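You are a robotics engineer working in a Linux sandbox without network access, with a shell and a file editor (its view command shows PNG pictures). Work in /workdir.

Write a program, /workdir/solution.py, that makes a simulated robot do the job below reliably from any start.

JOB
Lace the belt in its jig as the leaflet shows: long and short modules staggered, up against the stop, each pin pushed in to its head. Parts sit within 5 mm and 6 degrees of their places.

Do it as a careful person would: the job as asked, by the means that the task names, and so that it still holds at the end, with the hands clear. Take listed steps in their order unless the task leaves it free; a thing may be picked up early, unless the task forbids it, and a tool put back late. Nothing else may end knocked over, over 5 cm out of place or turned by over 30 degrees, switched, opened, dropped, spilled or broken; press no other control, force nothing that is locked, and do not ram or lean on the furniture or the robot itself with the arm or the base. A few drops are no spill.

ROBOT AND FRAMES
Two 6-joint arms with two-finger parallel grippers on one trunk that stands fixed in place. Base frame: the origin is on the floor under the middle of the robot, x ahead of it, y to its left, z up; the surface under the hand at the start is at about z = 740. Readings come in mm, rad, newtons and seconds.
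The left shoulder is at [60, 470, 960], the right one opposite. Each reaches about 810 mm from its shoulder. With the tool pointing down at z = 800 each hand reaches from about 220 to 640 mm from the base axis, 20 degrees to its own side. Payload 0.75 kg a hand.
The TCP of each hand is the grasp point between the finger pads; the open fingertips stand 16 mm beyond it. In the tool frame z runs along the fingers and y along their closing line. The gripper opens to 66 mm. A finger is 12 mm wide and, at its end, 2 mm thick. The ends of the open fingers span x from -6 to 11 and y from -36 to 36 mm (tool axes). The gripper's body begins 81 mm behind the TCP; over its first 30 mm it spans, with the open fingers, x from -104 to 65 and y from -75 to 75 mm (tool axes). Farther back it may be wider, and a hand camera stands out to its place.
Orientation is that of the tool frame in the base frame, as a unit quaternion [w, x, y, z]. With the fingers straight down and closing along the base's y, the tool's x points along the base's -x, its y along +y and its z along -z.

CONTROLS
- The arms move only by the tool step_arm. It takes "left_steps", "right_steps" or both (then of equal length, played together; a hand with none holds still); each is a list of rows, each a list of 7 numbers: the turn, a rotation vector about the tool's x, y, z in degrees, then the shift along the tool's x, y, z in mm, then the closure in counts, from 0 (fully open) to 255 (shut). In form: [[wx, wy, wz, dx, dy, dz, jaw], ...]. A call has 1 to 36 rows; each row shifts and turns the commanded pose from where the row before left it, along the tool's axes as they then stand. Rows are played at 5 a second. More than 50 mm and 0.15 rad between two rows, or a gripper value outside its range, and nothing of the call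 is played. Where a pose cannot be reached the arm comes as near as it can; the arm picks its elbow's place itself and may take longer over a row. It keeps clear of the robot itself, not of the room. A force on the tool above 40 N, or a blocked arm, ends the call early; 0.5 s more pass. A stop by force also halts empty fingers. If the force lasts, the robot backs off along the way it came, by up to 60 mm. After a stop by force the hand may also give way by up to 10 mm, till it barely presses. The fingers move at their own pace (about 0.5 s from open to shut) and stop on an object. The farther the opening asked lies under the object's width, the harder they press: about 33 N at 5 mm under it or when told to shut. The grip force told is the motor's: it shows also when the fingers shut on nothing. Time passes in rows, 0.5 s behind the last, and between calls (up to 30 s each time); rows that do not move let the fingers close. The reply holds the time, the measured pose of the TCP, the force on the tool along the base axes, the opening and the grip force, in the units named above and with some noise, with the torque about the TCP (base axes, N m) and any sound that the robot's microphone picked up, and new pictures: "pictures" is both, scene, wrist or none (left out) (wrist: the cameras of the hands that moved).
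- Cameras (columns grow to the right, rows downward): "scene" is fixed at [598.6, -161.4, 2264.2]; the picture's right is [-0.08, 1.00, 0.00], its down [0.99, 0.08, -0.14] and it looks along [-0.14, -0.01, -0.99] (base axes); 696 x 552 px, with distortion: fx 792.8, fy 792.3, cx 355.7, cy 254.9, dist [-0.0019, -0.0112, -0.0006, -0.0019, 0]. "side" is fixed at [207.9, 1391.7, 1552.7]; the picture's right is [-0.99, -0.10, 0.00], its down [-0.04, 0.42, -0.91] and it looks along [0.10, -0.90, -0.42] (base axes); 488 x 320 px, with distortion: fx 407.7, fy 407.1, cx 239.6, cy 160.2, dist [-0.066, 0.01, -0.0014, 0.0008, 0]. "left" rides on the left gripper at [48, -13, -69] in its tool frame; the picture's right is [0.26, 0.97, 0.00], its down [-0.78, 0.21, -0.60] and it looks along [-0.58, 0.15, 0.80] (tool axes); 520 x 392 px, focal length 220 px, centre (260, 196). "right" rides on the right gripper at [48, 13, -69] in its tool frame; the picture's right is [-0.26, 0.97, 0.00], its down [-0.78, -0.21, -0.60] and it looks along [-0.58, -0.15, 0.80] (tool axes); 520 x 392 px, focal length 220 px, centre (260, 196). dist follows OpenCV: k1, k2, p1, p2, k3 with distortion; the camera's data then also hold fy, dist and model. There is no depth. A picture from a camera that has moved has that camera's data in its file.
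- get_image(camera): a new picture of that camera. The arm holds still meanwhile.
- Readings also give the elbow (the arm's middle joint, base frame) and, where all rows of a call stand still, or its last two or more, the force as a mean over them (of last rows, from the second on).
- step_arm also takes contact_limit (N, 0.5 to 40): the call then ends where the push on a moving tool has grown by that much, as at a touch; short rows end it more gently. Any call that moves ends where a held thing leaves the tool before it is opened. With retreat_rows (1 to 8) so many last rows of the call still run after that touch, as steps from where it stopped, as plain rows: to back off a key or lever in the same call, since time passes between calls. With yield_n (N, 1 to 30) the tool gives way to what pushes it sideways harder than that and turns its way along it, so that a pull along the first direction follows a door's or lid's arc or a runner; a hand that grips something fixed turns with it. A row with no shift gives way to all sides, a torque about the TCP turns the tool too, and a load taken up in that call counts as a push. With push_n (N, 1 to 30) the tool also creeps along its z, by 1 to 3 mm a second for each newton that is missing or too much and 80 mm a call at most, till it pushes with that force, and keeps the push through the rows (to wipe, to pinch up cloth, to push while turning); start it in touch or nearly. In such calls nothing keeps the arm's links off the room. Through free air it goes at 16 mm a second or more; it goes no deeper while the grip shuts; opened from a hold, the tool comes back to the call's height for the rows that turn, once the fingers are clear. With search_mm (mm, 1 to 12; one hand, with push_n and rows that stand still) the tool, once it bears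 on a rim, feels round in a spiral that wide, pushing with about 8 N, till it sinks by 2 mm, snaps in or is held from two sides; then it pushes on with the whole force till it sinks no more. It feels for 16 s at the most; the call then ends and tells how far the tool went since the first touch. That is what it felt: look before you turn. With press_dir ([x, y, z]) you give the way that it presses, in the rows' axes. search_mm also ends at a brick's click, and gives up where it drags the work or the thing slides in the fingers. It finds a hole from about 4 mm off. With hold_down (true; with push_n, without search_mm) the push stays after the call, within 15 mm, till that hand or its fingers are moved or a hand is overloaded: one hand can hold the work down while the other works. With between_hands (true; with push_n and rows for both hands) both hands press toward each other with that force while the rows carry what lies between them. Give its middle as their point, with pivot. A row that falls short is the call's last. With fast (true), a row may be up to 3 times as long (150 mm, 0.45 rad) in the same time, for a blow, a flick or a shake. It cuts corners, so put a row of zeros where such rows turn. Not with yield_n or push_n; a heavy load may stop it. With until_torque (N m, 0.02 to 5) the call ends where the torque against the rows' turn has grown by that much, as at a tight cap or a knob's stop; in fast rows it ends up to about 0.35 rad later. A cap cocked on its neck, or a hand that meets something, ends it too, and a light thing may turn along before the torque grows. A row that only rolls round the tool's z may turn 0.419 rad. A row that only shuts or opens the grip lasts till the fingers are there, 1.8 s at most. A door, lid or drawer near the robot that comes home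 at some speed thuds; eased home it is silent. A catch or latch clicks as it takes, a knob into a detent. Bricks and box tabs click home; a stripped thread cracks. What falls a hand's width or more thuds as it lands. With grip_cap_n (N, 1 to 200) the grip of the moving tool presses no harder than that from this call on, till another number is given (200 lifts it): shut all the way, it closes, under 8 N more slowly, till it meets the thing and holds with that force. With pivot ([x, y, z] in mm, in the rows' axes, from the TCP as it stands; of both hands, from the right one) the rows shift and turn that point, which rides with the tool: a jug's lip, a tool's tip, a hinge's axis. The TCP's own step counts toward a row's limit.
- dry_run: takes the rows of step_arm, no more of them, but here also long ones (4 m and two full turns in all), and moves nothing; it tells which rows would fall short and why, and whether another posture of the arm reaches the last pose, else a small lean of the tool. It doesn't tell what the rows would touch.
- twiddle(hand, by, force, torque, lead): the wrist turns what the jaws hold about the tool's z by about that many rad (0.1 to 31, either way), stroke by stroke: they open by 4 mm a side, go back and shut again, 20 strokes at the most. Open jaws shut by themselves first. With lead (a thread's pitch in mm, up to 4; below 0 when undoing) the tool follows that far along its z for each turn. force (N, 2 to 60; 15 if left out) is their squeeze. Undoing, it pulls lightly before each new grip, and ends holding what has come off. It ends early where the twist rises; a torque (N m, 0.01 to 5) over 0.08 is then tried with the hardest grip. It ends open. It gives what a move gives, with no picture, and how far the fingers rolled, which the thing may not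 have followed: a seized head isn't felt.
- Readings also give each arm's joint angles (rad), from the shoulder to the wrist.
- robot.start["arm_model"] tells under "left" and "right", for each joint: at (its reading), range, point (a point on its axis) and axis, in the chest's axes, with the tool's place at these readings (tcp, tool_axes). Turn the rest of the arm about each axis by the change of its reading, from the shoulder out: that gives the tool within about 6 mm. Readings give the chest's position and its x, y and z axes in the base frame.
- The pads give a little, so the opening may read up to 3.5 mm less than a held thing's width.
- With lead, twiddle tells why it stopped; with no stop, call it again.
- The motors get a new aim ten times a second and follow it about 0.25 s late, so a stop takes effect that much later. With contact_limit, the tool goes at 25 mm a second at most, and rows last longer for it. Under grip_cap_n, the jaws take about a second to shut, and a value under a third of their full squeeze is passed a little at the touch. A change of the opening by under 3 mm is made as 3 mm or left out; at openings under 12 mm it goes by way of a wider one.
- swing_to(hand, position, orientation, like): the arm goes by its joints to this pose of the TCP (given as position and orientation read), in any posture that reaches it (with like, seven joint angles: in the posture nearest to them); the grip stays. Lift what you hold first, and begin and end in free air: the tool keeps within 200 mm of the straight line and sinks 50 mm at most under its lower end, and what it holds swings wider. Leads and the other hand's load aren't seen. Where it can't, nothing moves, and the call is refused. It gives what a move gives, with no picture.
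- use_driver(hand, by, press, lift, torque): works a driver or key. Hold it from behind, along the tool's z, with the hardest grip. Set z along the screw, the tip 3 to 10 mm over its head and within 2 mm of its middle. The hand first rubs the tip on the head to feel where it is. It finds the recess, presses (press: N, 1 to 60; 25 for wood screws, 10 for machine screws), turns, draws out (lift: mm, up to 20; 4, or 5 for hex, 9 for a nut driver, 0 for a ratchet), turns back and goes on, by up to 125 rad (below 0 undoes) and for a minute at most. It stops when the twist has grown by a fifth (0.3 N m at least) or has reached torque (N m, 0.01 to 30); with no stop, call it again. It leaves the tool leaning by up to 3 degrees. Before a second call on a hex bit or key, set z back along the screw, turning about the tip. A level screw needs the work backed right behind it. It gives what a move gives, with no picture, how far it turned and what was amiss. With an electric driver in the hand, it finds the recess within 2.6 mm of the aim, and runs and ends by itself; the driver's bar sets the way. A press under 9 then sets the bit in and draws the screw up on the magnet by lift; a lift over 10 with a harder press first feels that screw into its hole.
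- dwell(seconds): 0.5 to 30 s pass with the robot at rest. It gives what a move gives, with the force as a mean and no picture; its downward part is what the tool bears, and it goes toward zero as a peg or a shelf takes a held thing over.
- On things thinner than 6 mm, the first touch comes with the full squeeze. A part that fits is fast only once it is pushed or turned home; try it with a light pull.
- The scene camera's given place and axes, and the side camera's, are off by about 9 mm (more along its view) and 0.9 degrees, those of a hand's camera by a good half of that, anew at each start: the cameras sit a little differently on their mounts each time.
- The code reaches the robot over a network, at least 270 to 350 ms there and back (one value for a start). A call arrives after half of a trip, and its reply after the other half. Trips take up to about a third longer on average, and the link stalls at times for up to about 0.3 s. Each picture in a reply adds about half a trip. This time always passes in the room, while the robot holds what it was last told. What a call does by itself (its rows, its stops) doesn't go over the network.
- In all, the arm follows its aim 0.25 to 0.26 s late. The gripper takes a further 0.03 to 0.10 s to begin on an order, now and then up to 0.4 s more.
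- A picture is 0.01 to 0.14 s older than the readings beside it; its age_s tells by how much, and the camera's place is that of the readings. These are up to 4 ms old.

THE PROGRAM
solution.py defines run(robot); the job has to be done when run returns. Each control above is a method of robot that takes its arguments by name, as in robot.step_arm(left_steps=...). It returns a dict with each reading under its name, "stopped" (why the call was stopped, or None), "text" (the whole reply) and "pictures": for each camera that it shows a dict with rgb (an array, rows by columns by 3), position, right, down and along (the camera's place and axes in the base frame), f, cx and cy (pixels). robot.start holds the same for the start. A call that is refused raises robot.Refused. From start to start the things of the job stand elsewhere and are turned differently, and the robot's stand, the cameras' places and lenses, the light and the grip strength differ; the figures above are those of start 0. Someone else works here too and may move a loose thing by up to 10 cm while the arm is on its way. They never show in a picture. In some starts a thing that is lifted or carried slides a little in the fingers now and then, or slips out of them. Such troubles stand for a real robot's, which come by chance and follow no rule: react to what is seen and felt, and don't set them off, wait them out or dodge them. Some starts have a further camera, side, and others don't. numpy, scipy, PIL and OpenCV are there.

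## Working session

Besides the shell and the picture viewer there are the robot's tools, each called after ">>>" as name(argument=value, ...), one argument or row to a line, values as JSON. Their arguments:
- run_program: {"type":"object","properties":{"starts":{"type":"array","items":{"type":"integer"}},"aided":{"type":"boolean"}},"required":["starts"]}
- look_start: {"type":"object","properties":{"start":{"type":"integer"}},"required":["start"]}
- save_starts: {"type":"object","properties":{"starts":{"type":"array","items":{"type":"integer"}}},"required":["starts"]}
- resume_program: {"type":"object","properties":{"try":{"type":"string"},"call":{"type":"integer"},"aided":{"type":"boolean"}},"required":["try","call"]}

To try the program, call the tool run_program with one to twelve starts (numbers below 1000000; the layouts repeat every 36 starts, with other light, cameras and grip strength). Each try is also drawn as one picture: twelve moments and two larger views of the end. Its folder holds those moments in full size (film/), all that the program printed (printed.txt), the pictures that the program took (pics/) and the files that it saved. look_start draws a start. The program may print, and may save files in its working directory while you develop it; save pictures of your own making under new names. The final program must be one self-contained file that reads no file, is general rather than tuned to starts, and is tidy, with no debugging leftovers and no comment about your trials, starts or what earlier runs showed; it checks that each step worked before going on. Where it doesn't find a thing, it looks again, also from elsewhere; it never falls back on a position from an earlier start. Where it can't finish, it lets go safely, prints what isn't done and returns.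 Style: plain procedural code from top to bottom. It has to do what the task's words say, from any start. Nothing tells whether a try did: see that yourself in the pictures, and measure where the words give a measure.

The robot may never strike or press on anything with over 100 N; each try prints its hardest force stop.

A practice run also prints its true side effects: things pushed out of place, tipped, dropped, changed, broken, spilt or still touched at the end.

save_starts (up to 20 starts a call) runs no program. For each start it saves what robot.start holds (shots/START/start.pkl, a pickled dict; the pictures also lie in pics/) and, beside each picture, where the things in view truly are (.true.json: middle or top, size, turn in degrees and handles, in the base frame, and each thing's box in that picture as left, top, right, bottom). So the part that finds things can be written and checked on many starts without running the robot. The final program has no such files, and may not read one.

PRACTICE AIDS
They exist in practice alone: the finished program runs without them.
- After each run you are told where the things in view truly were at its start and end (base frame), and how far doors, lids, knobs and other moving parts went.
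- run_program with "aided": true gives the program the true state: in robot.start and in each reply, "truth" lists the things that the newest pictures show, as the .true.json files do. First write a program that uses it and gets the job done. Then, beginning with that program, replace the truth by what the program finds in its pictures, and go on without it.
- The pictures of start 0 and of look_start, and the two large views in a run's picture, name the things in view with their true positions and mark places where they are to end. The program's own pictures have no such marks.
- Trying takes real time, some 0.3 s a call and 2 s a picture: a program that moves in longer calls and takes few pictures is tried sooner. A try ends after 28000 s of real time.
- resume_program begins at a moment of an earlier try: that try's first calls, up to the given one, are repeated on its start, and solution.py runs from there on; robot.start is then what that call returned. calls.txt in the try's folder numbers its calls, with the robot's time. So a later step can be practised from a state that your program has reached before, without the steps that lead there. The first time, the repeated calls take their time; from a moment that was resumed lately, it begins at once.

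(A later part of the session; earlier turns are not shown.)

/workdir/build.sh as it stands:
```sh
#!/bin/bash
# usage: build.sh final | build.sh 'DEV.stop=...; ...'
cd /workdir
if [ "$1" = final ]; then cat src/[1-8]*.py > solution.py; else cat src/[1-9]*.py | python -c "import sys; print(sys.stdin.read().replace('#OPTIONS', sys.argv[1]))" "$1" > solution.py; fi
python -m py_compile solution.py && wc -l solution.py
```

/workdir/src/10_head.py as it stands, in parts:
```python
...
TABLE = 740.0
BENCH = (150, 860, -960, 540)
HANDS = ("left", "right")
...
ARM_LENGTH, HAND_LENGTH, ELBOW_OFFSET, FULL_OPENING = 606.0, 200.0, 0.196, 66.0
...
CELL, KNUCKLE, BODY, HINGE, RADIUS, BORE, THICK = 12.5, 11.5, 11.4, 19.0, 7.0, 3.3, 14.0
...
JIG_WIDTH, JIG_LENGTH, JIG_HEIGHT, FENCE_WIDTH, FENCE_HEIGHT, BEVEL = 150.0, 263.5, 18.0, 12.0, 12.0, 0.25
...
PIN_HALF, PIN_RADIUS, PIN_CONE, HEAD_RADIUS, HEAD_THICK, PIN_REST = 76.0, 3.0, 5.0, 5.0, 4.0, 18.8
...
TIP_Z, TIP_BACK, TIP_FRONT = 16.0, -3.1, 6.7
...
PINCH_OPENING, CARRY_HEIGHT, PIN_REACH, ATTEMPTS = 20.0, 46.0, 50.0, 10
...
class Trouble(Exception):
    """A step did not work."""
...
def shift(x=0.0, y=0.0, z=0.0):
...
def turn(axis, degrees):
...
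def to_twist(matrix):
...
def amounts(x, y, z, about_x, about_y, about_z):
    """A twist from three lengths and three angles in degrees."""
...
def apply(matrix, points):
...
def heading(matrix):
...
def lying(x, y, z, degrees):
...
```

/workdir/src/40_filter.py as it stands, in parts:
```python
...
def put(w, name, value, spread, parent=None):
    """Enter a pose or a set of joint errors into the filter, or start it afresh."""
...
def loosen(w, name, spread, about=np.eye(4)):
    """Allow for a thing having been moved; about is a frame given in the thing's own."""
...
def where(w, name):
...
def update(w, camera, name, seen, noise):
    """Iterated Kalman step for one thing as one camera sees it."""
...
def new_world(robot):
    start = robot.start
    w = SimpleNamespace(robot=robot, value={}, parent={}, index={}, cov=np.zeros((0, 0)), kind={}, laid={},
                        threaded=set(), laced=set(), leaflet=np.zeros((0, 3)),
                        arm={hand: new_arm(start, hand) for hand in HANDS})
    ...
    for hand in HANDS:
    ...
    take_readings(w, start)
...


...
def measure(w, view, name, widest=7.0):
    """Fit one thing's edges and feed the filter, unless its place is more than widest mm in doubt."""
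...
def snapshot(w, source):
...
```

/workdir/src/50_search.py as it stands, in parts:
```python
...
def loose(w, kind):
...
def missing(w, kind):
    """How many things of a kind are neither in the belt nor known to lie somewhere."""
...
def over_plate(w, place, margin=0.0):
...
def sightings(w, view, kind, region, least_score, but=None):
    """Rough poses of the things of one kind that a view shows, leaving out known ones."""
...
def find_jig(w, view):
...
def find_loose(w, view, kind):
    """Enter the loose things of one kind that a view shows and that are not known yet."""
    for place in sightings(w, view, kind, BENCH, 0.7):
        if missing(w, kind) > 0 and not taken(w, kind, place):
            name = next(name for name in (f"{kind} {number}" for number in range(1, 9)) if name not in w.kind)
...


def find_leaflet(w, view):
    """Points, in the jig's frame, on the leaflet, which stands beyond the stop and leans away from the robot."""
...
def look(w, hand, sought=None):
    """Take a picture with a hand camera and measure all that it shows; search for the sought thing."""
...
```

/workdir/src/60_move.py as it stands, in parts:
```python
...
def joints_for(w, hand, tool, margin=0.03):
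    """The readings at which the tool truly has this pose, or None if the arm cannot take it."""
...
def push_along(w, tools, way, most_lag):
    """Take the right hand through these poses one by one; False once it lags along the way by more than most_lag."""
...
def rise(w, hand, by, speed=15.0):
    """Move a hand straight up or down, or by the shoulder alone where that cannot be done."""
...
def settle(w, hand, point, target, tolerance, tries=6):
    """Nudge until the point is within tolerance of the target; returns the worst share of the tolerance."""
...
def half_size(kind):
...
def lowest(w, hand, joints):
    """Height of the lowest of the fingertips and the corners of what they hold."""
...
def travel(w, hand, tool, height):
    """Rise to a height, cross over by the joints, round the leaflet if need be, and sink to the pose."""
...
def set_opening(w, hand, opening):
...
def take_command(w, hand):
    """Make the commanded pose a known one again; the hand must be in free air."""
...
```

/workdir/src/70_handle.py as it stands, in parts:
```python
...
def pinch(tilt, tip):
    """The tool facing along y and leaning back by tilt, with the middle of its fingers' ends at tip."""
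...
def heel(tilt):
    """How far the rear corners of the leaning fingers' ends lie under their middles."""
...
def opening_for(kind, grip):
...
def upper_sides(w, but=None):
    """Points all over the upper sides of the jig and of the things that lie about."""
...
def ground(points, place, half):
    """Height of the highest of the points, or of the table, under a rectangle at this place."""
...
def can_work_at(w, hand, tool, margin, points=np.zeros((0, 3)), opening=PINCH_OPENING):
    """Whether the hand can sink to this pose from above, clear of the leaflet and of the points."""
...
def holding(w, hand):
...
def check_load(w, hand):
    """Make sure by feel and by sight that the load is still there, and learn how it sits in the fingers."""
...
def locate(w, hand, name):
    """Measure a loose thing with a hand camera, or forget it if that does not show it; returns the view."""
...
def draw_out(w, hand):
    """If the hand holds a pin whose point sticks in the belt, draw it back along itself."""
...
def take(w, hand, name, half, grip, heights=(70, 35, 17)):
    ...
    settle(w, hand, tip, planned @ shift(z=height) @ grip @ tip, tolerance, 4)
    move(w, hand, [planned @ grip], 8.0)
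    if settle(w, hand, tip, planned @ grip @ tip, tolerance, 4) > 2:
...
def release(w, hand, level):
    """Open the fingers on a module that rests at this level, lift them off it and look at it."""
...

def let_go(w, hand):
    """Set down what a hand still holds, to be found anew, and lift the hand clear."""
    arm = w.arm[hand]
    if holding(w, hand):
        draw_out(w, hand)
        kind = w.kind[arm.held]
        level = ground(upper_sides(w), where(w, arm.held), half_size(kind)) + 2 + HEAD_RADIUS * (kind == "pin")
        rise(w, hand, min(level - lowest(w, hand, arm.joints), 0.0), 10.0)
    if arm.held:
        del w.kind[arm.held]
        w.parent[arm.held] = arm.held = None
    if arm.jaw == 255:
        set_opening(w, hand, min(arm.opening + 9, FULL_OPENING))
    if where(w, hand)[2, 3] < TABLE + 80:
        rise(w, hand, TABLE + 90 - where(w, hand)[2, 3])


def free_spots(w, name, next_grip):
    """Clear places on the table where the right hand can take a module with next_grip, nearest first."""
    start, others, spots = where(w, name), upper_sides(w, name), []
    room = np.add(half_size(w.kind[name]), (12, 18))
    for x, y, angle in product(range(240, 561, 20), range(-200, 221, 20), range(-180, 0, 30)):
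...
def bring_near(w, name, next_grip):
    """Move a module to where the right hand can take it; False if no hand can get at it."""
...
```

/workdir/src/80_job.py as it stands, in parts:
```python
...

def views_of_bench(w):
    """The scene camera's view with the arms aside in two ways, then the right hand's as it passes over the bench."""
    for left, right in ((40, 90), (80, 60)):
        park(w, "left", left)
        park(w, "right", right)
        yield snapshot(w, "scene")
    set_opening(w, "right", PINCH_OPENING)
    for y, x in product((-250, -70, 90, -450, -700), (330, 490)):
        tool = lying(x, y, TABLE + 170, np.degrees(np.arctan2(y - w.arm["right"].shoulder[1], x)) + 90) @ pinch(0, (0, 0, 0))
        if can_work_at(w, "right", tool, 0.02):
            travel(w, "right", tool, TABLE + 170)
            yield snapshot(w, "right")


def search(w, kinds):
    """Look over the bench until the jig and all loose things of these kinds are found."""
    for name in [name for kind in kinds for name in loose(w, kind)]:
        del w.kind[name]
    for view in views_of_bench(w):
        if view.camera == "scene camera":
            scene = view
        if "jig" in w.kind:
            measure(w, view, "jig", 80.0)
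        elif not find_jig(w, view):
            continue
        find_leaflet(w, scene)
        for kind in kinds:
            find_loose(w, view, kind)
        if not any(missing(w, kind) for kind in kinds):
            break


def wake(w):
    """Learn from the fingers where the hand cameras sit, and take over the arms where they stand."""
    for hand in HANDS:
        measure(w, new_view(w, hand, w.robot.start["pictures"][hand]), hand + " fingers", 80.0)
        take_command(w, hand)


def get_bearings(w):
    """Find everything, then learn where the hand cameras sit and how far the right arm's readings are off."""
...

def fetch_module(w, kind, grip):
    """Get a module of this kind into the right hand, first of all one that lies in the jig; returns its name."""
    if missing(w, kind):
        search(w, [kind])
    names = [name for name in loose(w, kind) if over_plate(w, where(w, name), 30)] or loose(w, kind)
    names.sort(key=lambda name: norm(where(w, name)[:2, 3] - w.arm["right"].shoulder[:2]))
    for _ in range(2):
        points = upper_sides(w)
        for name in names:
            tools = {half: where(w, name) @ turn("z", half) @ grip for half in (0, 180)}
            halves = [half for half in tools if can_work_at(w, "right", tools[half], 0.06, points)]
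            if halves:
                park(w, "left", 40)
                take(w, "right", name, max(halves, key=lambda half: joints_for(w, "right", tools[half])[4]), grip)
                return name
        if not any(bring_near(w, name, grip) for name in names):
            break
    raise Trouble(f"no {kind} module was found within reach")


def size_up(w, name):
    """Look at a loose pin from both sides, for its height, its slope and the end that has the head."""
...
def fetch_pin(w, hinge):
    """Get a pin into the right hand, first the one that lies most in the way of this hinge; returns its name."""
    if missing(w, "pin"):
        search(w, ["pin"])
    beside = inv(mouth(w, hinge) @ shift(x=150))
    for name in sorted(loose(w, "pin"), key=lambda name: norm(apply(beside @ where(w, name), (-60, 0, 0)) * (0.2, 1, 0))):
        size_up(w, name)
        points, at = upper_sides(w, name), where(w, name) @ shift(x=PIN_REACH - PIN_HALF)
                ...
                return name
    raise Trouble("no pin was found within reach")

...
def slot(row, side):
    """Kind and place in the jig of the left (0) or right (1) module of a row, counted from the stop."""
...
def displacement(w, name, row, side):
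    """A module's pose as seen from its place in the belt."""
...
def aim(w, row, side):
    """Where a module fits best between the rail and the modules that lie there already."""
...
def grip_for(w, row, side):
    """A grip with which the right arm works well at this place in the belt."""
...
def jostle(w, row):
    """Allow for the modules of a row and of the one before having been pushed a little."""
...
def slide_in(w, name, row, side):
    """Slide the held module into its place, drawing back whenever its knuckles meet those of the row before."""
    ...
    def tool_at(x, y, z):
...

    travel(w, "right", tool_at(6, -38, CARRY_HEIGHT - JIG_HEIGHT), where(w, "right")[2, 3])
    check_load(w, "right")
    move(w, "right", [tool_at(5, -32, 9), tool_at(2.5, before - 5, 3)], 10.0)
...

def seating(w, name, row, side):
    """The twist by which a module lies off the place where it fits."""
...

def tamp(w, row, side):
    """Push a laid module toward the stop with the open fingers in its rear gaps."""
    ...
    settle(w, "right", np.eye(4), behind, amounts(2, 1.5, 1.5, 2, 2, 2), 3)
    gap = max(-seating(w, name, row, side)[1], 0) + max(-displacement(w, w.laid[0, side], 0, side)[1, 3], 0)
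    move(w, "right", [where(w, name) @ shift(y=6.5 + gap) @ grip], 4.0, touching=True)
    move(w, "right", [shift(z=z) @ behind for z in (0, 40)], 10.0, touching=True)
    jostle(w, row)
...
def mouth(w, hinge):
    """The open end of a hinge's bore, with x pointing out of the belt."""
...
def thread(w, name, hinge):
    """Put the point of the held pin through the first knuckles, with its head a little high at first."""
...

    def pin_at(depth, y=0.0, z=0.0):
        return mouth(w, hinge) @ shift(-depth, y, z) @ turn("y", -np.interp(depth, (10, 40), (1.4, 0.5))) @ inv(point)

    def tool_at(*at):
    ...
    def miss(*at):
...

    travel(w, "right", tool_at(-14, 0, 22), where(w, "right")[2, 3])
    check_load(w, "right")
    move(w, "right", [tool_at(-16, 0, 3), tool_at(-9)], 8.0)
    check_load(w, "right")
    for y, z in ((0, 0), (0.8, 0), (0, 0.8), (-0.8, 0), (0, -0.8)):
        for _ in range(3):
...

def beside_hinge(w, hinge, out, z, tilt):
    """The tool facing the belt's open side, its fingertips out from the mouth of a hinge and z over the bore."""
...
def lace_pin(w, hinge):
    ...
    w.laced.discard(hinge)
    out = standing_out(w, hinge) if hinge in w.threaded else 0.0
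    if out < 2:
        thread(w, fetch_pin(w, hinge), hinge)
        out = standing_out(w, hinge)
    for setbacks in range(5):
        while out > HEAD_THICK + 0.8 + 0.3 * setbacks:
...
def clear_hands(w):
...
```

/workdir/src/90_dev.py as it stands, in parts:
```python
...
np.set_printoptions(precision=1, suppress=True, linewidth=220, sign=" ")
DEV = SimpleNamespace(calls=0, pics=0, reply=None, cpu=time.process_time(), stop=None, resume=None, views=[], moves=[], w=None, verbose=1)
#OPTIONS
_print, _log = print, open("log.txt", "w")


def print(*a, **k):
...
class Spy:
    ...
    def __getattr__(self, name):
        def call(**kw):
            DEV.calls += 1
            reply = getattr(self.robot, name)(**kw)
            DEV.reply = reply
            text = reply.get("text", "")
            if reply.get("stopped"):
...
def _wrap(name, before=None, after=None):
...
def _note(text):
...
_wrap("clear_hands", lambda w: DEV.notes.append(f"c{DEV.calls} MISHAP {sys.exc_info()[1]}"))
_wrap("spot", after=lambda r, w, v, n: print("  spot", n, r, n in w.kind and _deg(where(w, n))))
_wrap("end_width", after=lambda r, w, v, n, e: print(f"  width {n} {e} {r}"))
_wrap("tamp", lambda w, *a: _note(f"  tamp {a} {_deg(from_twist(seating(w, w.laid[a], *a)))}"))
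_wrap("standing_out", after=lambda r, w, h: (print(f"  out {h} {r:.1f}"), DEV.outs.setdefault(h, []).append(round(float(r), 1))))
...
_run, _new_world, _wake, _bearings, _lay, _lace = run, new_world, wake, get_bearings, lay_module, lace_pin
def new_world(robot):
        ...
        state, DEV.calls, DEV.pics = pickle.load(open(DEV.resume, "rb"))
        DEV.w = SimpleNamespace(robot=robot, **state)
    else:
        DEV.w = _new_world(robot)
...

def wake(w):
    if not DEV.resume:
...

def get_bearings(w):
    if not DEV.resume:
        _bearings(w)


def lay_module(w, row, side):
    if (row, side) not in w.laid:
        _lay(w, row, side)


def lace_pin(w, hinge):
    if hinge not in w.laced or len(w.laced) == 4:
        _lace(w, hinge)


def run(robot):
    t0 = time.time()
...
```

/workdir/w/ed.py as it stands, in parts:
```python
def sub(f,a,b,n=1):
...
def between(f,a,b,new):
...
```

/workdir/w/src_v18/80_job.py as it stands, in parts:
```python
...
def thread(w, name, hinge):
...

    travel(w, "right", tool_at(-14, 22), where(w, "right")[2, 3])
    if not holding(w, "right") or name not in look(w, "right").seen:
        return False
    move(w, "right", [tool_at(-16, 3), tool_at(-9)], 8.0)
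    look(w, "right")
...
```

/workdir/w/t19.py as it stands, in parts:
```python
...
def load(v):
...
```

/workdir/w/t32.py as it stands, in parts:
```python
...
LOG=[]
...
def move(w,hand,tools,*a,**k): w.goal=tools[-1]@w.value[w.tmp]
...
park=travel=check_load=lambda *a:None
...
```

View /workdir/start0/pics/000_scene.png

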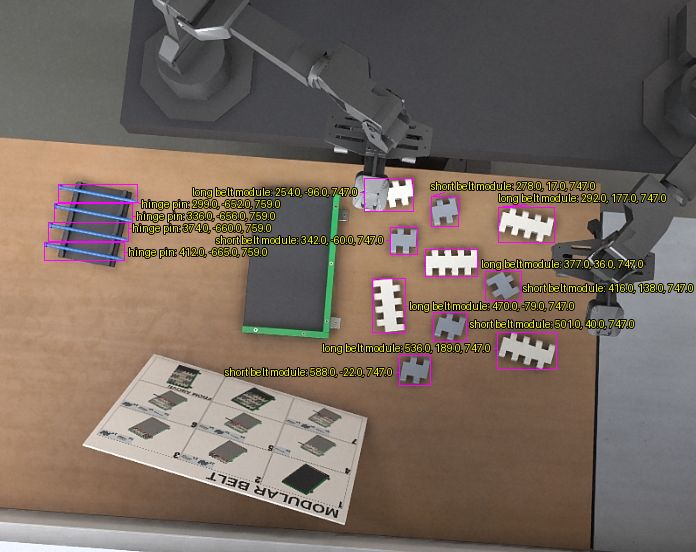

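```bash
cd /workdir && cat w/ed.py w/lib.py w/t32.py && ls runs | tail -20 && ls w
```

```text
def sub(f,a,b,n=1):
    f='/workdir/src/'+f; s=open(f).read(); assert s.count(a)>=1,(f,a); open(f,'w').write(s.replace(a,b) if n==0 else s.replace(a,b,n))
def between(f,a,b,new):
    f='/workdir/src/'+f; s=open(f).read(); i=s.index(a); j=s.index(b,i) if b else len(s); open(f,'w').write(s[:i]+new+s[j:])
import sys,pickle,json,glob,time; sys.path.insert(0,'/workdir/w')
for _f in sorted(glob.glob('/workdir/src/[1-8]*.py')): exec(compile(open(_f).read(),_f,'exec'))
from sheet import sheet
np.set_printoptions(precision=2, suppress=True, linewidth=190)
def overlay(w,view,sc=2,names=None):
    im=view.picture['rgb'].copy()
    cs=cv2.findContours(view.hidden.astype(np.uint8),cv2.RETR_LIST,cv2.CHAIN_APPROX_NONE)[0];cv2.drawContours(im,cs,-1,(255,255,0),1)
    im=cv2.resize(im,None,fx=sc,fy=sc,interpolation=cv2.INTER_CUBIC)
    for n in names or view.quality:
        if n not in w.kind and 'fingers' not in n: continue
        M=relative(w,view.camera,n)[0];E=visible_edges(w,view,n,M)
        for u in project(view.picture,apply(M,E[:,:3])):
            cv2.circle(im,(int((u[0]+.5)*sc*16-8),int((u[1]+.5)*sc*16-8)),16,(255,0,0) if n in view.seen else (255,0,255),-1,cv2.LINE_AA,4)
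    return im
exec(open('/workdir/w/lib.py').read())
J=pickle.load(open('w/jigs2.pkl','rb'))
J.update({s:(np.array(p,float),0) for s,p in {2:(530,-200),4:(530,-150),8:(530,-300),10:(530,-150),12:(585,-250),18:(530,-150),20:(530,-200),21:(585,-200),24:(530,-150),34:(530,-150),35:(530,-250)}.items()})
LOG=[]
def take(w,hand,name,half,grip):
    j=joints_for(w,hand,where(w,name)@turn('z',half)@grip,0)
    t=np.degrees(np.arccos(-grip[2,2]));c=wrap(heading(grip@turn('z',90)),180)
    if w.kind[name]=='pin': LOG.append(f'p{t:.0f}' if t<29 else 'p')
    else: LOG.append(hand[0] if t<25 and abs(c)<1 else f"[{hand[0]} t{t:.0f} c{c:.0f} {j[1]:.2f}]")
    w.tmp=name
def move(w,hand,tools,*a,**k): w.goal=tools[-1]@w.value[w.tmp]
def release(w,hand,level): put(w,w.tmp,lying(*w.goal[:2,3],740,heading(w.goal)),np.zeros(6));LOG.append('>')
park=travel=check_load=lambda *a:None
def search(*a): raise Exception('search')
_fs=free_spots
def free_spots(*a):
    r=_fs(*a);LOG.append(f'({len(r)//2})' if len(r)<60 else '');return r
for s in eval(sys.argv[1]):
    t0=time.time();LOG.clear()
    st=pickle.load(open(f'shots/{s}/start.pkl','rb'));w=new_world(SimpleNamespace(start=st))
    e=float(sys.argv[2])
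    for h in HANDS: w.value[h+' zero']=np.array([0,-abs(e)*.5,0,0,0,e])
    put(w,'jig',lying(*J[s][0],758,-90),np.zeros(6));w.kind['jig']='jig'
    v=new_view(w,'scene',st['pictures']['scene']);find_leaflet(w,v)
    for i,t in enumerate(json.load(open(f'shots/{s}/pics/000_scene.true.json'))['things']):
        k={'long':'long','short':'short','hinge':'pin'}.get(t['name'].split()[0])
        if k: put(w,f'{k} {i}',lying(*t['centre'][:2],758.8 if k=='pin' else 740,t['yaw']),np.zeros(6));w.kind[f'{k} {i}']=k
    try:
      for r in range(5):
        for sd in(0,1):
            k,p=slot(r,sd);n=fetch_module(w,k,grip_for(w,r,sd));put(w,n,where(w,'jig')@p,np.zeros(6));w.laid[r,sd]=n
        if r: del w.kind[fetch_pin(w,r-1)];w.laced.add(r-1)
        LOG.append(' ')
    except Exception as t: LOG.append(f' FAIL {t} {[(where(w,n)[:2,3].round().tolist(),round(heading(where(w,n)))) for n in loose(w,"pin" if "pin" in str(t) else k)]}')
    print(s,J[s][0].round(),''.join(LOG),f'{time.time()-t0:.0f}s',flush=True)
    if len(sys.argv)>3:
      name=w.laid.get((4,1)) or loose(w,'short')[0];P=where(w,name);pts=upper_sides(w)
      print(apply(where(w,'jig'),w.leaflet[::28][[0,-1]]))
      for hand,half,(lab,g) in product(HANDS,(0,180),[(f'k{c} {t} {k}',skewed(knuckle_grip('short',c,t),k)) for c in (0,2) for t in (20,28,35) for k in (-20,0,20)]+[(f'a{x} {t} {k}',skewed(across_grip(x,t),k)) for x,k in ((0,0),(0,13),(-CELL,0),(-CELL,-13)) for t in (20,24,28,35,40)]):
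        tool=P@turn('z',half)@g;j=inverse(w.arm[hand],tool)
        if j is not None: print(hand,half,lab,j-joint_errors(w,hand),'leaf',[m for m in (0,5,10,15,20) if not near_leaflet(w,tool,m)][-1:],'body',touches(tool,pts,4),'fing',fingers_touch(tool,opening_for('short',g),pts))
010_start0
011_start0
012_start0
013_start0
014_start0
015_start0
015_start5
016_start0
017_start0
018_start0
019_start19
019_start22
019_start29
019_start32
020_start19
020_start29
021_start19
021_start29
021_start3
021_start7
a.png
b.png
base.py
c5.pkl
c5b.pkl
ed.py
jigs.pkl
jigs2.pkl
kin.py
lib.py
mv.py
o0.txt
o1.txt
p1.py
p2.py
p3.py
p4.py
p5.py
p6.py
p7.py
s.pkl
s016_127.pkl
sheet.py
sheet0.png
sheet1.png
sheet2.png
sheet3.png
show.py
src_v18
t1.py
t10.py
t11.py
t12.py
t13.py
t14.py
t15.py
t16.py
t17.py
t18.py
t19.py
t2.py
t20.py
t21.py
t22.py
t23.py
t24.py
t25.py
t26.py
t27.py
t28.py
t29.py
t3.py
t30.py
t31.py
t32.py
t33.py
t4.py
t5.py
t6.py
t7.py
t8.py
t9.py
vis.py
world0.pkl
world11.pkl
world13.pkl
world16.pkl
world19.pkl
world26.pkl
world27.pkl
world32.pkl
world33.pkl
world9.pkl
```

```bash
cd /workdir && cat > w/t34.py <<'E'
exec(open('/workdir/w/lib.py').read())
st=pickle.load(open('shots/29/start.pkl','rb'));w=new_world(SimpleNamespace(start=st))
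arm=w.arm['right'];print(arm.limits.T, arm.shoulder)
for z in (745,750,754):
  out=[]
  for tilt in (20,25,30,35,38,40,43,46,50):
    r=0
    for R in np.arange(560,800,1.0):
        tool=lying(*arm.shoulder[:2],0,45)@shift(x=R)@turn('z',-90)@pinch(tilt,(0,0,z))
        j=joints_for(w,'right',tool,0.02)
        if j is not None: r=R;jj=j
    out.append((tilt,r,jj[1:3].round(2).tolist()))
  print(z,out)
for s in range(36):
    T=json.load(open(f'shots/{s}/pics/000_scene.true.json'))['things']
    st=pickle.load(open(f'shots/{s}/start.pkl','rb'))
    far=[]
    for t in T:
        if 'module' in t['name']:
            c=np.array(t['centre'][:2]);d=[norm(c-(60,470)),norm(c-(60,-470))]
            if min(d)>660: far.append((t['name'][:5],c.round().tolist(),round(t['yaw']),np.round(d).tolist()))
    print(s,far)
E
python w/t34.py
```

```text
[[-3.05 -1.82  0.03 -3.05 -1.83 -3.05]
 [ 3.05  1.22  3.11  3.05  2.2   3.05]] [  60.1 -470.2  960. ]Traceback (most recent call last):
  File "/workdir/w/t34.py", line 12, in <module>
    out.append((tilt,r,jj[1:3].round(2).tolist()))
                       ^^
NameError: name 'jj' is not defined. Did you mean: 'j'?
```

```bash
cd /workdir && sed -i "s/@turn('z',-90)@pinch/@turn('z',-80)@pinch/" w/t34.py && python w/t34.py
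```

```text
[[-3.05 -1.82  0.03 -3.05 -1.83 -3.05]
 [ 3.05  1.22  3.11  3.05  2.2   3.05]] [  60.1 -470.2  960. ]
745 [(20, np.float64(668.0), [1.2, 0.59]), (25, np.float64(683.0), [1.2, 0.62]), (30, np.float64(697.0), [1.2, 0.65]), (35, np.float64(709.0), [1.2, 0.69]), (38, np.float64(716.0), [1.2, 0.71]), (40, np.float64(720.0), [1.2, 0.72]), (43, np.float64(725.0), [1.2, 0.75]), (46, np.float64(730.0), [1.2, 0.78]), (50, np.float64(734.0), [1.2, 0.83])]
750 [(20, np.float64(669.0), [1.2, 0.58]), (25, np.float64(684.0), [1.2, 0.61]), (30, np.float64(698.0), [1.2, 0.64]), (35, np.float64(711.0), [1.2, 0.67]), (38, np.float64(717.0), [1.2, 0.7]), (40, np.float64(722.0), [1.2, 0.7]), (43, np.float64(727.0), [1.2, 0.74]), (46, np.float64(732.0), [1.2, 0.76]), (50, np.float64(736.0), [1.2, 0.81])]
754 [(20, np.float64(670.0), [1.2, 0.56]), (25, np.float64(685.0), [1.2, 0.59]), (30, np.float64(699.0), [1.2, 0.63]), (35, np.float64(712.0), [1.2, 0.66]), (38, np.float64(719.0), [1.2, 0.68]), (40, np.float64(723.0), [1.2, 0.69]), (43, np.float64(728.0), [1.2, 0.73]), (46, np.float64(733.0), [1.2, 0.75]), (50, np.float64(738.0), [1.2, 0.79])]
0 [('short', [588.0, -22.0], -98, [722.0, 692.0])]
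1 []
2 [('long ', [547.0, -1.0], -107, [678.0, 676.0]), ('short', [634.0, 132.0], -88, [666.0, 832.0])]
3 [('short', [621.0, 63.0], 3, [693.0, 774.0])]
4 []
5 [('short', [592.0, 42.0], -90, [683.0, 738.0])]
6 []
7 [('long ', [544.0, -13.0], 11, [684.0, 666.0])]
8 [('long ', [596.0, 15.0], -125, [703.0, 723.0])]
9 []
10 [('long ', [598.0, -32.0], -91, [736.0, 694.0])]
11 [('long ', [578.0, -20.0], -14, [713.0, 686.0])]
12 []
13 [('long ', [600.0, -48.0], 159, [748.0, 685.0])]
14 [('long ', [648.0, 61.0], 29, [716.0, 792.0]), ('short', [614.0, -92.0], -32, [789.0, 671.0])]
15 [('long ', [578.0, 21.0], 75, [686.0, 714.0])]
16 [('short', [621.0, 69.0], 27, [690.0, 778.0])]
17 []
18 [('long ', [574.0, -2.0], 65, [698.0, 695.0])]
19 [('short', [666.0, 129.0], -59, [695.0, 852.0]), ('short', [605.0, 47.0], 107, [690.0, 751.0])]
20 []
21 [('short', [607.0, -68.0], 15, [767.0, 679.0])]
22 [('short', [626.0, 114.0], 63, [669.0, 813.0])]
23 [('short', [596.0, -72.0], 91, [762.0, 668.0])]
24 [('short', [573.0, 53.0], 80, [661.0, 733.0])]
25 [('short', [557.0, -8.0], 9, [690.0, 679.0])]
26 [('short', [573.0, 0.0], -84, [696.0, 696.0])]
27 [('short', [619.0, 111.0], -128, [664.0, 806.0])]
28 []
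29 [('short', [684.0, -158.0], 34, [885.0, 698.0])]
30 []
31 [('short', [632.0, 118.0], 152, [672.0, 820.0])]
32 []
33 [('short', [647.0, 89.0], -57, [700.0, 811.0])]
34 []
35 [('long ', [560.0, 23.0], -84, [671.0, 702.0])]
```

```bash
cd /workdir && grep -n -B6 -A8 "stopped" runs/021_start7/log.txt | cut -c1-220 | head -90
```

```text
100-  search ['short'] missing [1] {'short 1': [476.0, 88.0], 'short 3': [524.0, 166.0]}
101-  take left short 1 [ 476.4   87.8  740. ] -85 half 0 tip [  6.2 -21.3   3.5] tilt 10 close 0
102-  look 65 c344 l locate/take short 1 at [ 476.2   86.9  740. ] -85.3 slope 0.0 o=19.6 | s1=99 jig=90 s3=97 s4=64 l1=90
103-  look 66 c346 l locate/take short 1 at [ 476.2   86.8  740. ] -85.3 slope 0.0 o=19.6 | s1=98 s4=75 l5=96
104-  look 67 c348 l locate/take short 1 at [ 476.2   86.7  740. ] -85.3 slope -0.0 o=19.6 | s1=98
105-  look 68 c356 l check_load/take short 1 in jig [-180.4  -45.6   24.5   -0.3    0.     3.8] hand [21.4 -6.1 22.4] o=10.8 | s1=97 s4=77 l5=98
106:  !! call 357 step_arm stopped: stopped in row 9 (left hand): the held thing left the tool; the commanded pose is now the measured one
107:Mishap: the left arm was stopped (stopped in row 9 (left hand): the held thing left the tool; the commanded pose is now the measured one).
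108-== lay (2, 1) call 359 t=1120.3 cpu=245
109-  search ['short'] missing [1] {'short 1': [525.0, 165.0], 'short 3': [404.0, 9.0]}
110-  take right short 3 [ 404.1    9.4  740. ] -86 half 0 tip [  6.2 -21.3   3.5] tilt 10 close 0
111-  look 69 c387 r locate/take short 3 at [ 403.6    9.4  740. ] -86.3 slope -0.0 o=19.6 | s3=97 jig=90 l5=100
112-  look 70 c389 r locate/take short 3 at [ 403.7    9.4  740. ] -86.3 slope -0.0 o=19.6 | s3=98 jig=65 l5=95
113-  look 71 c391 r locate/take short 3 at [ 403.5    9.7  740. ] -86.2 slope -0.0 o=19.6 | s3=100 jig=100
114:  !! call 396 step_arm stopped: stopped in row 10 (right hand): the held thing left the tool; the commanded pose is now the measured one
115:Mishap: the right arm was stopped (stopped in row 10 (right hand): the held thing left the tool; the commanded pose is now the measured one).
116-== lay (2, 1) call 398 t=1255.2 cpu=271
117-  search ['short'] missing [1] {'short 1': [524.0, 166.0], 'short 3': [405.0, 9.0]}
118-  take right short 3 [ 405.1    9.4  740. ] -84 half 0 tip [  6.2 -21.3   3.5] tilt 10 close 0
119-  look 72 c425 r locate/take short 3 at [ 405.     9.5  740. ] -83.7 slope -0.0 o=19.9 | s3=98 jig=100 s4=90 l5=96
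120-  look 73 c427 r locate/take short 3 at [ 405.1    9.4  740. ] -83.8 slope -0.0 o=19.9 | s3=96 jig=82 l5=85
121-  look 74 c429 r locate/take short 3 at [ 404.8    9.7  740. ] -83.6 slope -0.0 o=19.9 | s3=100 jig=96
122-  look 75 c434 r check_load/take short 3 in jig [-105.2 -116.1   26.5    0.6    0.9    5.3] hand [19.7 -6.3 24.5] o=10.5 | s3=94 jig=75 l5=97
123-  look 76 c436 r check_load/slide_in short 3 in jig [ 128.4 -137.8   30.8    0.     0.1    0.1] hand [19.6 -6.2 24.4] o=10.5 | s3=93 jig=93 l3=100 l5=97
--
160-  look 97 c552 l check_load/bring_near short 1 in jig [-93.4 -84.4   6.3  -0.3  -0.  -90.6] hand [21.9 -6.5 22.8] o=10.5 | s1=90
161-  look 98 c556 l locate/release short 1 at [440.2  -0.7 740. ] -180.0 slope 0.0 o=19.6 | s1=97
162-  take right short 1 [440.2  -0.7 740. ] -180 half 180 tip [  6.2 -21.3   3.5] tilt 10 close 0
163-  look 99 c563 r locate/take short 1 at [ 438.9    0.9  740. ] 180.0 slope 0.0 o=19.9 | s1=99 jig=72 s4=67 l5=97 l3=95 s3=82
164-  look 100 c565 r locate/take short 1 at [ 439.    1.  740.] 179.9 slope 0.0 o=19.9 | s1=100 s4=72 l5=93 l3=94 s3=78
165-  look 101 c567 r locate/take short 1 at [ 439.    1.  740.] 179.9 slope 0.1 o=19.9 | s1=98 s4=69 l5=95 l3=92 s3=58
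166:  !! call 570 step_arm stopped: stopped in row 5 (right hand): the held thing left the tool; the commanded pose is now the measured one
167:Mishap: the right arm was stopped (stopped in row 5 (right hand): the held thing left the tool; the commanded pose is now the measured one).
168-== lay (3, 0) call 572 t=1722.7 cpu=332
169-Mishap: row 1 steps farther than a row can; nothing moved.
170-== lay (3, 0) call 573 t=1722.7 cpu=332
171-Mishap: row 1 steps farther than a row can; nothing moved.
172-== lay (3, 0) call 574 t=1722.7 cpu=332
173-Mishap: row 1 steps farther than a row can; nothing moved.
174-== lay (3, 0) call 575 t=1722.7 cpu=332
175-Mishap: row 1 steps farther than a row can; nothing moved.
```

```bash
cd /workdir/w && cat > e1.py <<'E'
from ed import *
# --- searching
sub('40_filter.py','threaded=set(), laced=set(), leaflet=np.zeros((0, 3)),','threaded=set(), laced=set(), unfound={}, leaflet=np.zeros((0, 3)),')
sub('50_search.py','''    for place in sightings(w, view, kind, BENCH, 0.7):
''','''    x, y = where(w, view.camera)[:2, 3]
    region = BENCH if view.camera == "scene camera" else (x - 250, x + 250, y - 250, y + 250)
    for place in sightings(w, view, kind, region, 0.7):
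''')
between('80_job.py','def views_of_bench','def wake','''def views_of_bench(w):
    """The scene camera's view with the arms aside in two ways, then the hands' views as they pass over the bench."""
    for left, right in ((40, 90), (80, 60)):
        park(w, "left", left)
        park(w, "right", right)
        yield snapshot(w, "scene")
    for hand, lanes in (("right", (-250, -70, 90, -450, -700)), ("left", (90, 270))):
        set_opening(w, hand, PINCH_OPENING)
        for y, x in product(lanes, (330, 490)):
            azimuth = np.degrees(np.arctan2(y - w.arm[hand].shoulder[1], x))
            tool = lying(x, y, TABLE + 170, azimuth + 90) @ pinch(0, (0, 0, 0))
            if can_work_at(w, hand, tool, 0.02):
                travel(w, hand, tool, TABLE + 170)
                yield snapshot(w, hand)
        park(w, hand, 40)


def search(w, kinds):
    """Look over the bench until the jig and all loose things of these kinds are found."""
    for name in [name for kind in kinds for name in loose(w, kind)]:
        del w.kind[name]
    for view in views_of_bench(w):
        if view.camera == "scene camera":
            scene = view
        if "jig" in w.kind:
            measure(w, view, "jig", 80.0)
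        elif not find_jig(w, view):
            continue
        find_leaflet(w, scene)
        for kind in kinds:
            find_loose(w, view, kind)
        if not any(missing(w, kind) for kind in kinds):
            break
    w.unfound.update({kind: missing(w, kind) for kind in kinds})


def supply(w, kind):
    """The loose things of one kind, searched for anew if one has gone astray or none is known."""
    if missing(w, kind) > w.unfound[kind] or not loose(w, kind):
        search(w, [kind])
    return loose(w, kind)


''')
between('80_job.py','def fetch_module','def size_up','''def fetch_module(w, kind, grip):
    """Get a module of this kind into the right hand, first of all one that lies in the jig; returns its name."""
    names = supply(w, kind)
    names = [name for name in names if over_plate(w, where(w, name), 30)] or names
    for _ in range(4):
        names.sort(key=lambda name: norm(where(w, name)[:2, 3] - w.arm["right"].shoulder[:2]))
        points = upper_sides(w)
        for name in names:
            tools = {half: where(w, name) @ turn("z", half) @ grip for half in (0, 180)}
            halves = [half for half in tools if can_work_at(w, "right", tools[half], 0.06, points)]
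            if halves:
                park(w, "left", 40)
                take(w, "right", name, max(halves, key=lambda half: joints_for(w, "right", tools[half])[4]), grip)
                return name
        if not (any(bring_near(w, name, grip) for name in names) or any(drag_near(w, name) for name in names)):
            break
    w.unfound[kind] = -1
    raise Trouble(f"no {kind} module was found within reach")


''')
sub('80_job.py','''    if missing(w, "pin"):
        search(w, ["pin"])
    beside = inv(mouth(w, hinge) @ shift(x=150))
    for name in sorted(loose(w, "pin"), key=lambda name: norm(apply(beside @ where(w, name), (-60, 0, 0)) * (0.2, 1, 0))):
''','''    names, beside = supply(w, "pin"), inv(mouth(w, hinge) @ shift(x=150))
    for name in sorted(names, key=lambda name: norm(apply(beside @ where(w, name), (-60, 0, 0)) * (0.2, 1, 0))):
''')
sub('80_job.py','''    raise Trouble("no pin was found within reach")''','''    w.unfound["pin"] = -1
    raise Trouble("no pin was found within reach")''')
# --- letting go
between('70_handle.py','def let_go','def free_spots','''def let_go(w, hand):
    """Set down what a hand still holds and lift the hand clear; a module is then looked for under it."""
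    arm = w.arm[hand]
    if holding(w, hand):
        draw_out(w, hand)
        kind = w.kind[arm.held]
        level = ground(upper_sides(w), where(w, arm.held), half_size(kind)) + 2 + HEAD_RADIUS * (kind == "pin")
        rise(w, hand, min(level - lowest(w, hand, arm.joints), 0.0), 10.0)
    if arm.held:
        name, place, arm.held = arm.held, where(w, arm.held), None
        level = TABLE + JIG_HEIGHT * over_plate(w, place)
        put(w, name, lying(*place[:2, 3], level, heading(place)), amounts(2, 2, 0.1, 0.1, 0.1, 2))
        if w.kind[name] == "pin":
            del w.kind[name]
    if arm.jaw == 255:
        set_opening(w, hand, min(arm.opening + 9, FULL_OPENING))
    if where(w, hand)[2, 3] < TABLE + 80:
        rise(w, hand, TABLE + 90 - where(w, hand)[2, 3])


''')
s=open('/workdir/src/70_handle.py').read()
s=s.rstrip('\n')+'''


def drag_near(w, name):
    """Draw a module that cannot be gripped toward an arm, with the shut fingers pressed on its top."""
    reach, others, ways = half_size(w.kind[name])[0] - 9, upper_sides(w, name), []
    for hand, tilt, aside, x in product(HANDS, (25, 32, 38), (-42, -27, -12, 12, 27, 42), (-reach, 0, reach)):
        outward = where(w, name)[:3, 3] - w.arm[hand].shoulder
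        facing = np.degrees(np.arctan2(outward[1], outward[0])) + aside - 90 - heading(where(w, name))
        grip = lying(x, 0, THICK, facing) @ pinch(tilt, (0, -5, heel(tilt)))
        lane = where(w, name) @ turn("z", facing) @ shift(y=-60)
        if can_work_at(w, hand, shift(z=-5) @ where(w, name) @ grip, 0.0, others, 0.0):
            cost = tilt / 20 + abs(aside) / 40 + abs(x) / 20 + (ground(others, lane, (35, 45)) - TABLE) / 7
            ways.append((cost, hand, facing, grip))
    if not ways:
        return False
    _, hand, facing, grip = min(ways, key=lambda way: way[0])
    park(w, "left" if hand == "right" else "right", 0)
    set_opening(w, hand, PINCH_OPENING)
    approach(w, hand, name, 0, grip, (60, 25))
    set_opening(w, hand, 0.0)
    start = where(w, name)
    way = shift(*apply(turn("z", heading(start) + facing), (0, -65, 0)))
    pressing = [shift(z=-5) @ start @ grip, way @ shift(z=-5) @ start @ grip]
    move(w, hand, [start @ grip, *pressing], 6.0, touching=True)
    put(w, name, way @ start, amounts(3, 3, 0.1, 0.1, 0.1, 3))
    rise(w, hand, 60.0)
    set_opening(w, hand, PINCH_OPENING)
    locate(w, hand, name)
    return True


'''
open('/workdir/src/70_handle.py','w').write(s)
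between('70_handle.py','def take(','    move(w, hand, [planned @ grip], 8.0)','''def approach(w, hand, name, half, grip, heights):
    """Come down over a loose thing, looking at it from each height; returns its frame, turned by half."""
    planned = where(w, name) @ turn("z", half)
    loosen(w, name, amounts(1.5, 1.5, 0, 0, 0, 1.0))
    for height in heights:
        if height == heights[0]:
            travel(w, hand, shift(z=height) @ planned @ grip, TABLE + 90)
            take_command(w, hand)
        else:
            move(w, hand, [planned @ shift(z=height) @ grip], 15.0)
        locate(w, hand, name)
        change, planned = inv(planned), where(w, name) @ turn("z", half)
        if np.abs(to_twist(change @ planned) / amounts(12, 12, 9, 8, 8, 8)).max() > 1:
            raise Trouble(f"{name} lies otherwise than expected")
    return planned


def take(w, hand, name, half, grip, heights=(70, 35, 17)):
    """Pinch a loose thing, whose frame is first turned by half (0 or 180 degrees), and lift it."""
    kind, tip, tolerance = w.kind[name], shift(z=TIP_Z), amounts(1.6, 1.3, 1.6, 1.5, 2, 1.5)
    set_opening(w, hand, opening_for(kind, grip))
    planned = approach(w, hand, name, half, grip, heights)
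    settle(w, hand, tip, planned @ shift(z=heights[-1]) @ grip @ tip, tolerance, 4)
''')
# --- carry path
sub('80_job.py','''    travel(w, "right", tool_at(6, -38, CARRY_HEIGHT - JIG_HEIGHT), where(w, "right")[2, 3])
''','''    x, y, _ = (inv(aim(w, row, side)) @ where(w, name))[:3, 3]
    beside_rail = -slot(row, side)[1][0, 3] - 70
    if row and y > -10 and x < beside_rail + 40 and joints_for(w, "right", tool_at(beside_rail, -38, 30)) is not None:
        travel(w, "right", tool_at(beside_rail, -38, 30), where(w, "right")[2, 3])
    travel(w, "right", tool_at(6, -38, CARRY_HEIGHT - JIG_HEIGHT), where(w, "right")[2, 3])
''')
# --- idempotent laying
between('80_job.py','def seating','def tamp','''def seating(w, row, side):
    """The twist by which a laid module lies off the place where it fits."""
    return to_twist(inv(aim(w, row, side)) @ where(w, w.laid[row, side]))


def astray(w, row, side):
    return np.abs(seating(w, row, side) / amounts(2.5, 6, 3, 3, 3, 5)).max() > 1


def gap(w, row, side):
    """How far the worse end of a laid module stands back from where it fits."""
    off = seating(w, row, side)
    return abs(off[5]) * half_size(slot(row, side)[0])[0] - off[1]


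def lay_module(w, row, side):
    """See to it that a module lies at this place in the belt and that its row is pushed up."""
    if (row, side) in w.laid and astray(w, row, side):
        del w.laid[row, side]
    if (row, side) not in w.laid:
        name = fetch_module(w, slot(row, side)[0], grip_for(w, row, side))
        slide_in(w, name, row, side)
        jostle(w, row)
        release(w, "right", TABLE + JIG_HEIGHT)
        w.laid[row, side] = name
    for laid_side in range(side + 1):
        if not astray(w, row, laid_side) and gap(w, row, laid_side) > 1.2:
            tamp(w, row, laid_side)
    if astray(w, row, side):
        raise Trouble(f"{w.laid[row, side]} did not stay in its place")


''')
sub('80_job.py','''    gap = max(-seating(w, name, row, side)[1], 0) + max(-displacement(w, w.laid[0, side], 0, side)[1, 3], 0)
    move(w, "right", [where(w, name) @ shift(y=6.5 + gap) @ grip], 4.0, touching=True)
''','''    room = max(-seating(w, row, side)[1], 0) + max(-displacement(w, w.laid[0, side], 0, side)[1, 3], 0)
    move(w, "right", [where(w, name) @ shift(y=6.5 + room) @ grip], 4.0, touching=True)
''')
between('80_job.py','    for y, z in ((0, 0), (0.8, 0)','def beside_hinge','''    for z in (0, -1.3, 1.3, -2.6, 2.6):
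        for _ in range(3):
            settle(w, "right", w.value[name] @ point, pin_at(-3.5, z) @ point, tolerance)
            check_load(w, "right")
            if np.abs(miss(-3.5, z) / tolerance).max() < 1.3:
                break
        inward = -mouth(w, hinge)[:3, 0]
        if push_along(w, [tool_at(depth, z) for depth in (7, 17)], inward, 4.5):
            jostle(w, hinge + 1)
            look(w, "right")
            room = (inv(mouth(w, hinge)) @ where(w, "right") @ shift(z=TIP_Z))[0, 3] - 10
            if (miss(17)[0] < 4.5 and gap(w, hinge + 1, 1) < 2.5
                    and push_along(w, [tool_at(17 + room * share) for share in (0.5, 1)], inward, 5.0)):
                w.threaded.add(hinge)
                del w.kind[name]
                w.parent[name] = w.arm["right"].held = None
                return set_opening(w, "right", 14.0)
        move(w, "right", [tool_at(depth) for depth in (0, -7)], 5.0, touching=True)
        jostle(w, hinge + 1)
        loosen(w, name, amounts(1.0, 0.1, 0.5, 0, 1.0, 0.2), shift(x=PIN_REACH - PIN_HALF))
        check_load(w, "right")
        if gap(w, hinge + 1, 1) > 2.5:
            break
    raise Trouble(f"{name} does not enter its hinge")


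''')
sub('80_job.py','''    def pin_at(depth, y=0.0, z=0.0):
        return mouth(w, hinge) @ shift(-depth, y, z) @''','''    def pin_at(depth, z=0.0):
        return mouth(w, hinge) @ shift(-depth, 0, z) @''')
sub('80_job.py','tool_at(-14, 0, 22)','tool_at(-14, 22)')
sub('80_job.py','tool_at(-16, 0, 3)','tool_at(-16, 3)')
sub('80_job.py','''    if out < 2:
        thread(''','''    if out < 2:
        for side in (0, 1) if max(w.laid)[0] == hinge + 1 else ():
            lay_module(w, hinge + 1, side)
        thread(''')
# --- dev
sub('90_dev.py','seating(w, w.laid[a], *a)','seating(w, *a)')
sub('90_dev.py','''    if (row, side) not in w.laid:
        _lay(w, row, side)''','''    if (row, side) not in w.laid or sys._getframe(1).f_code.co_name != "persist" or row == max(w.laid)[0] and row - 1 not in w.threaded:
        _lay(w, row, side)''')
sub('90_dev.py','''            DEV.calls += 1
''','''            DEV.calls += 1
            if DEV.calls > DEV.most:
                raise Halt
''')
sub('90_dev.py','verbose=1)','verbose=1, most=1400)')
sub('90_dev.py','''        DEV.w = SimpleNamespace(robot=robot, **state)
''','''        DEV.w = SimpleNamespace(robot=robot, **{"unfound": {"long": 0, "short": 0, "pin": 0}, **state})
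''')
sub('90_dev.py','''_wrap("spot",''','''_wrap("drag_near", lambda w, n: _note(f"  drag {n} {where(w, n)[:3, 3]}"), lambda r, w, n: _note(f"  dragged {r} {where(w, n)[:3, 3]} {heading(where(w, n)):.0f}"))
_wrap("spot",''')
E
python e1.py && cd .. && ./build.sh '' && python - <<'E'
s=open('/workdir/w/t32.py').read()
s=s.replace("def take(w,hand,name,half,grip):","def take(w,hand,name,half,grip,*a):").replace("park=travel=check_load=lambda *a:None","park=travel=check_load=size_up=set_opening=rise=locate=lambda *a:None\ndef approach(w,hand,name,half,grip,h): w.tmp=name;LOG.append(f'[DRAG {hand[0]} t{np.degrees(np.arccos(-grip[2,2])):.0f}]')")
s=s.replace("    e=float(sys.argv[2])","    e=float(sys.argv[2]);w.unfound={'long':0,'short':0,'pin':0}")
open('/workdir/w/t32.py','w').write(s)
E
python w/t32.py '[19,29,14,33]' 0.04
```

```text
1835 solution.py
19 [530. -96.] rr r[l t28 c0 1.09]>rp l>r[l t35 c-20 1.11]>rp l>rl>rp l>r[l t35 c-90 1.19]>rp  14s
29 [ 533. -304.] rr rrp rrp l>rrp l>r[r t35 c-90 1.10]>rp  16s
14 [ 578. -198.] rr rrp r[r t28 c0 1.07]>rp l>rl>rp [l t35 c0 1.14]>rl>rp  17s
33 [ 531. -100.] rr l>rl>rp l>rl>rp [l t35 c-90 1.18]>rl>rp l>rl>rp  15s
```

```bash
cd /workdir/w && cat > e2.py <<'E'
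from ed import *
sub('80_job.py','if hinge in w.threaded else 0.0','if hinge in w.threaded and (hinge + 1, 1) in w.laid else 0.0')
sub('90_dev.py','''        _bearings(w)
''','''        _bearings(w)
    if DEV.test:
        test, DEV.test = DEV.test, None
        test(w)


def test_drag(w):
    names = sorted(loose(w, "long") + loose(w, "short"), key=lambda n: -min(norm(where(w, n)[:2, 3] - w.arm[h].shoulder[:2]) for h in HANDS))
    for n in names[:3]:
        try:
            drag_near(w, n)
        except Trouble as t:
            _note(f"trouble {t}")
            clear_hands(w)
    raise Halt
''')
sub('90_dev.py','most=1400)','most=1400, test=None)')
s=open('/workdir/src/90_dev.py').read().replace('#OPTIONS\n','')+'\n\n#OPTIONS\n'
open('/workdir/src/90_dev.py','w').write(s)
E
python e2.py && cd .. && ./build.sh 'DEV.test=test_drag;DEV.verbose=2'
```

```text
1851 solution.py
```

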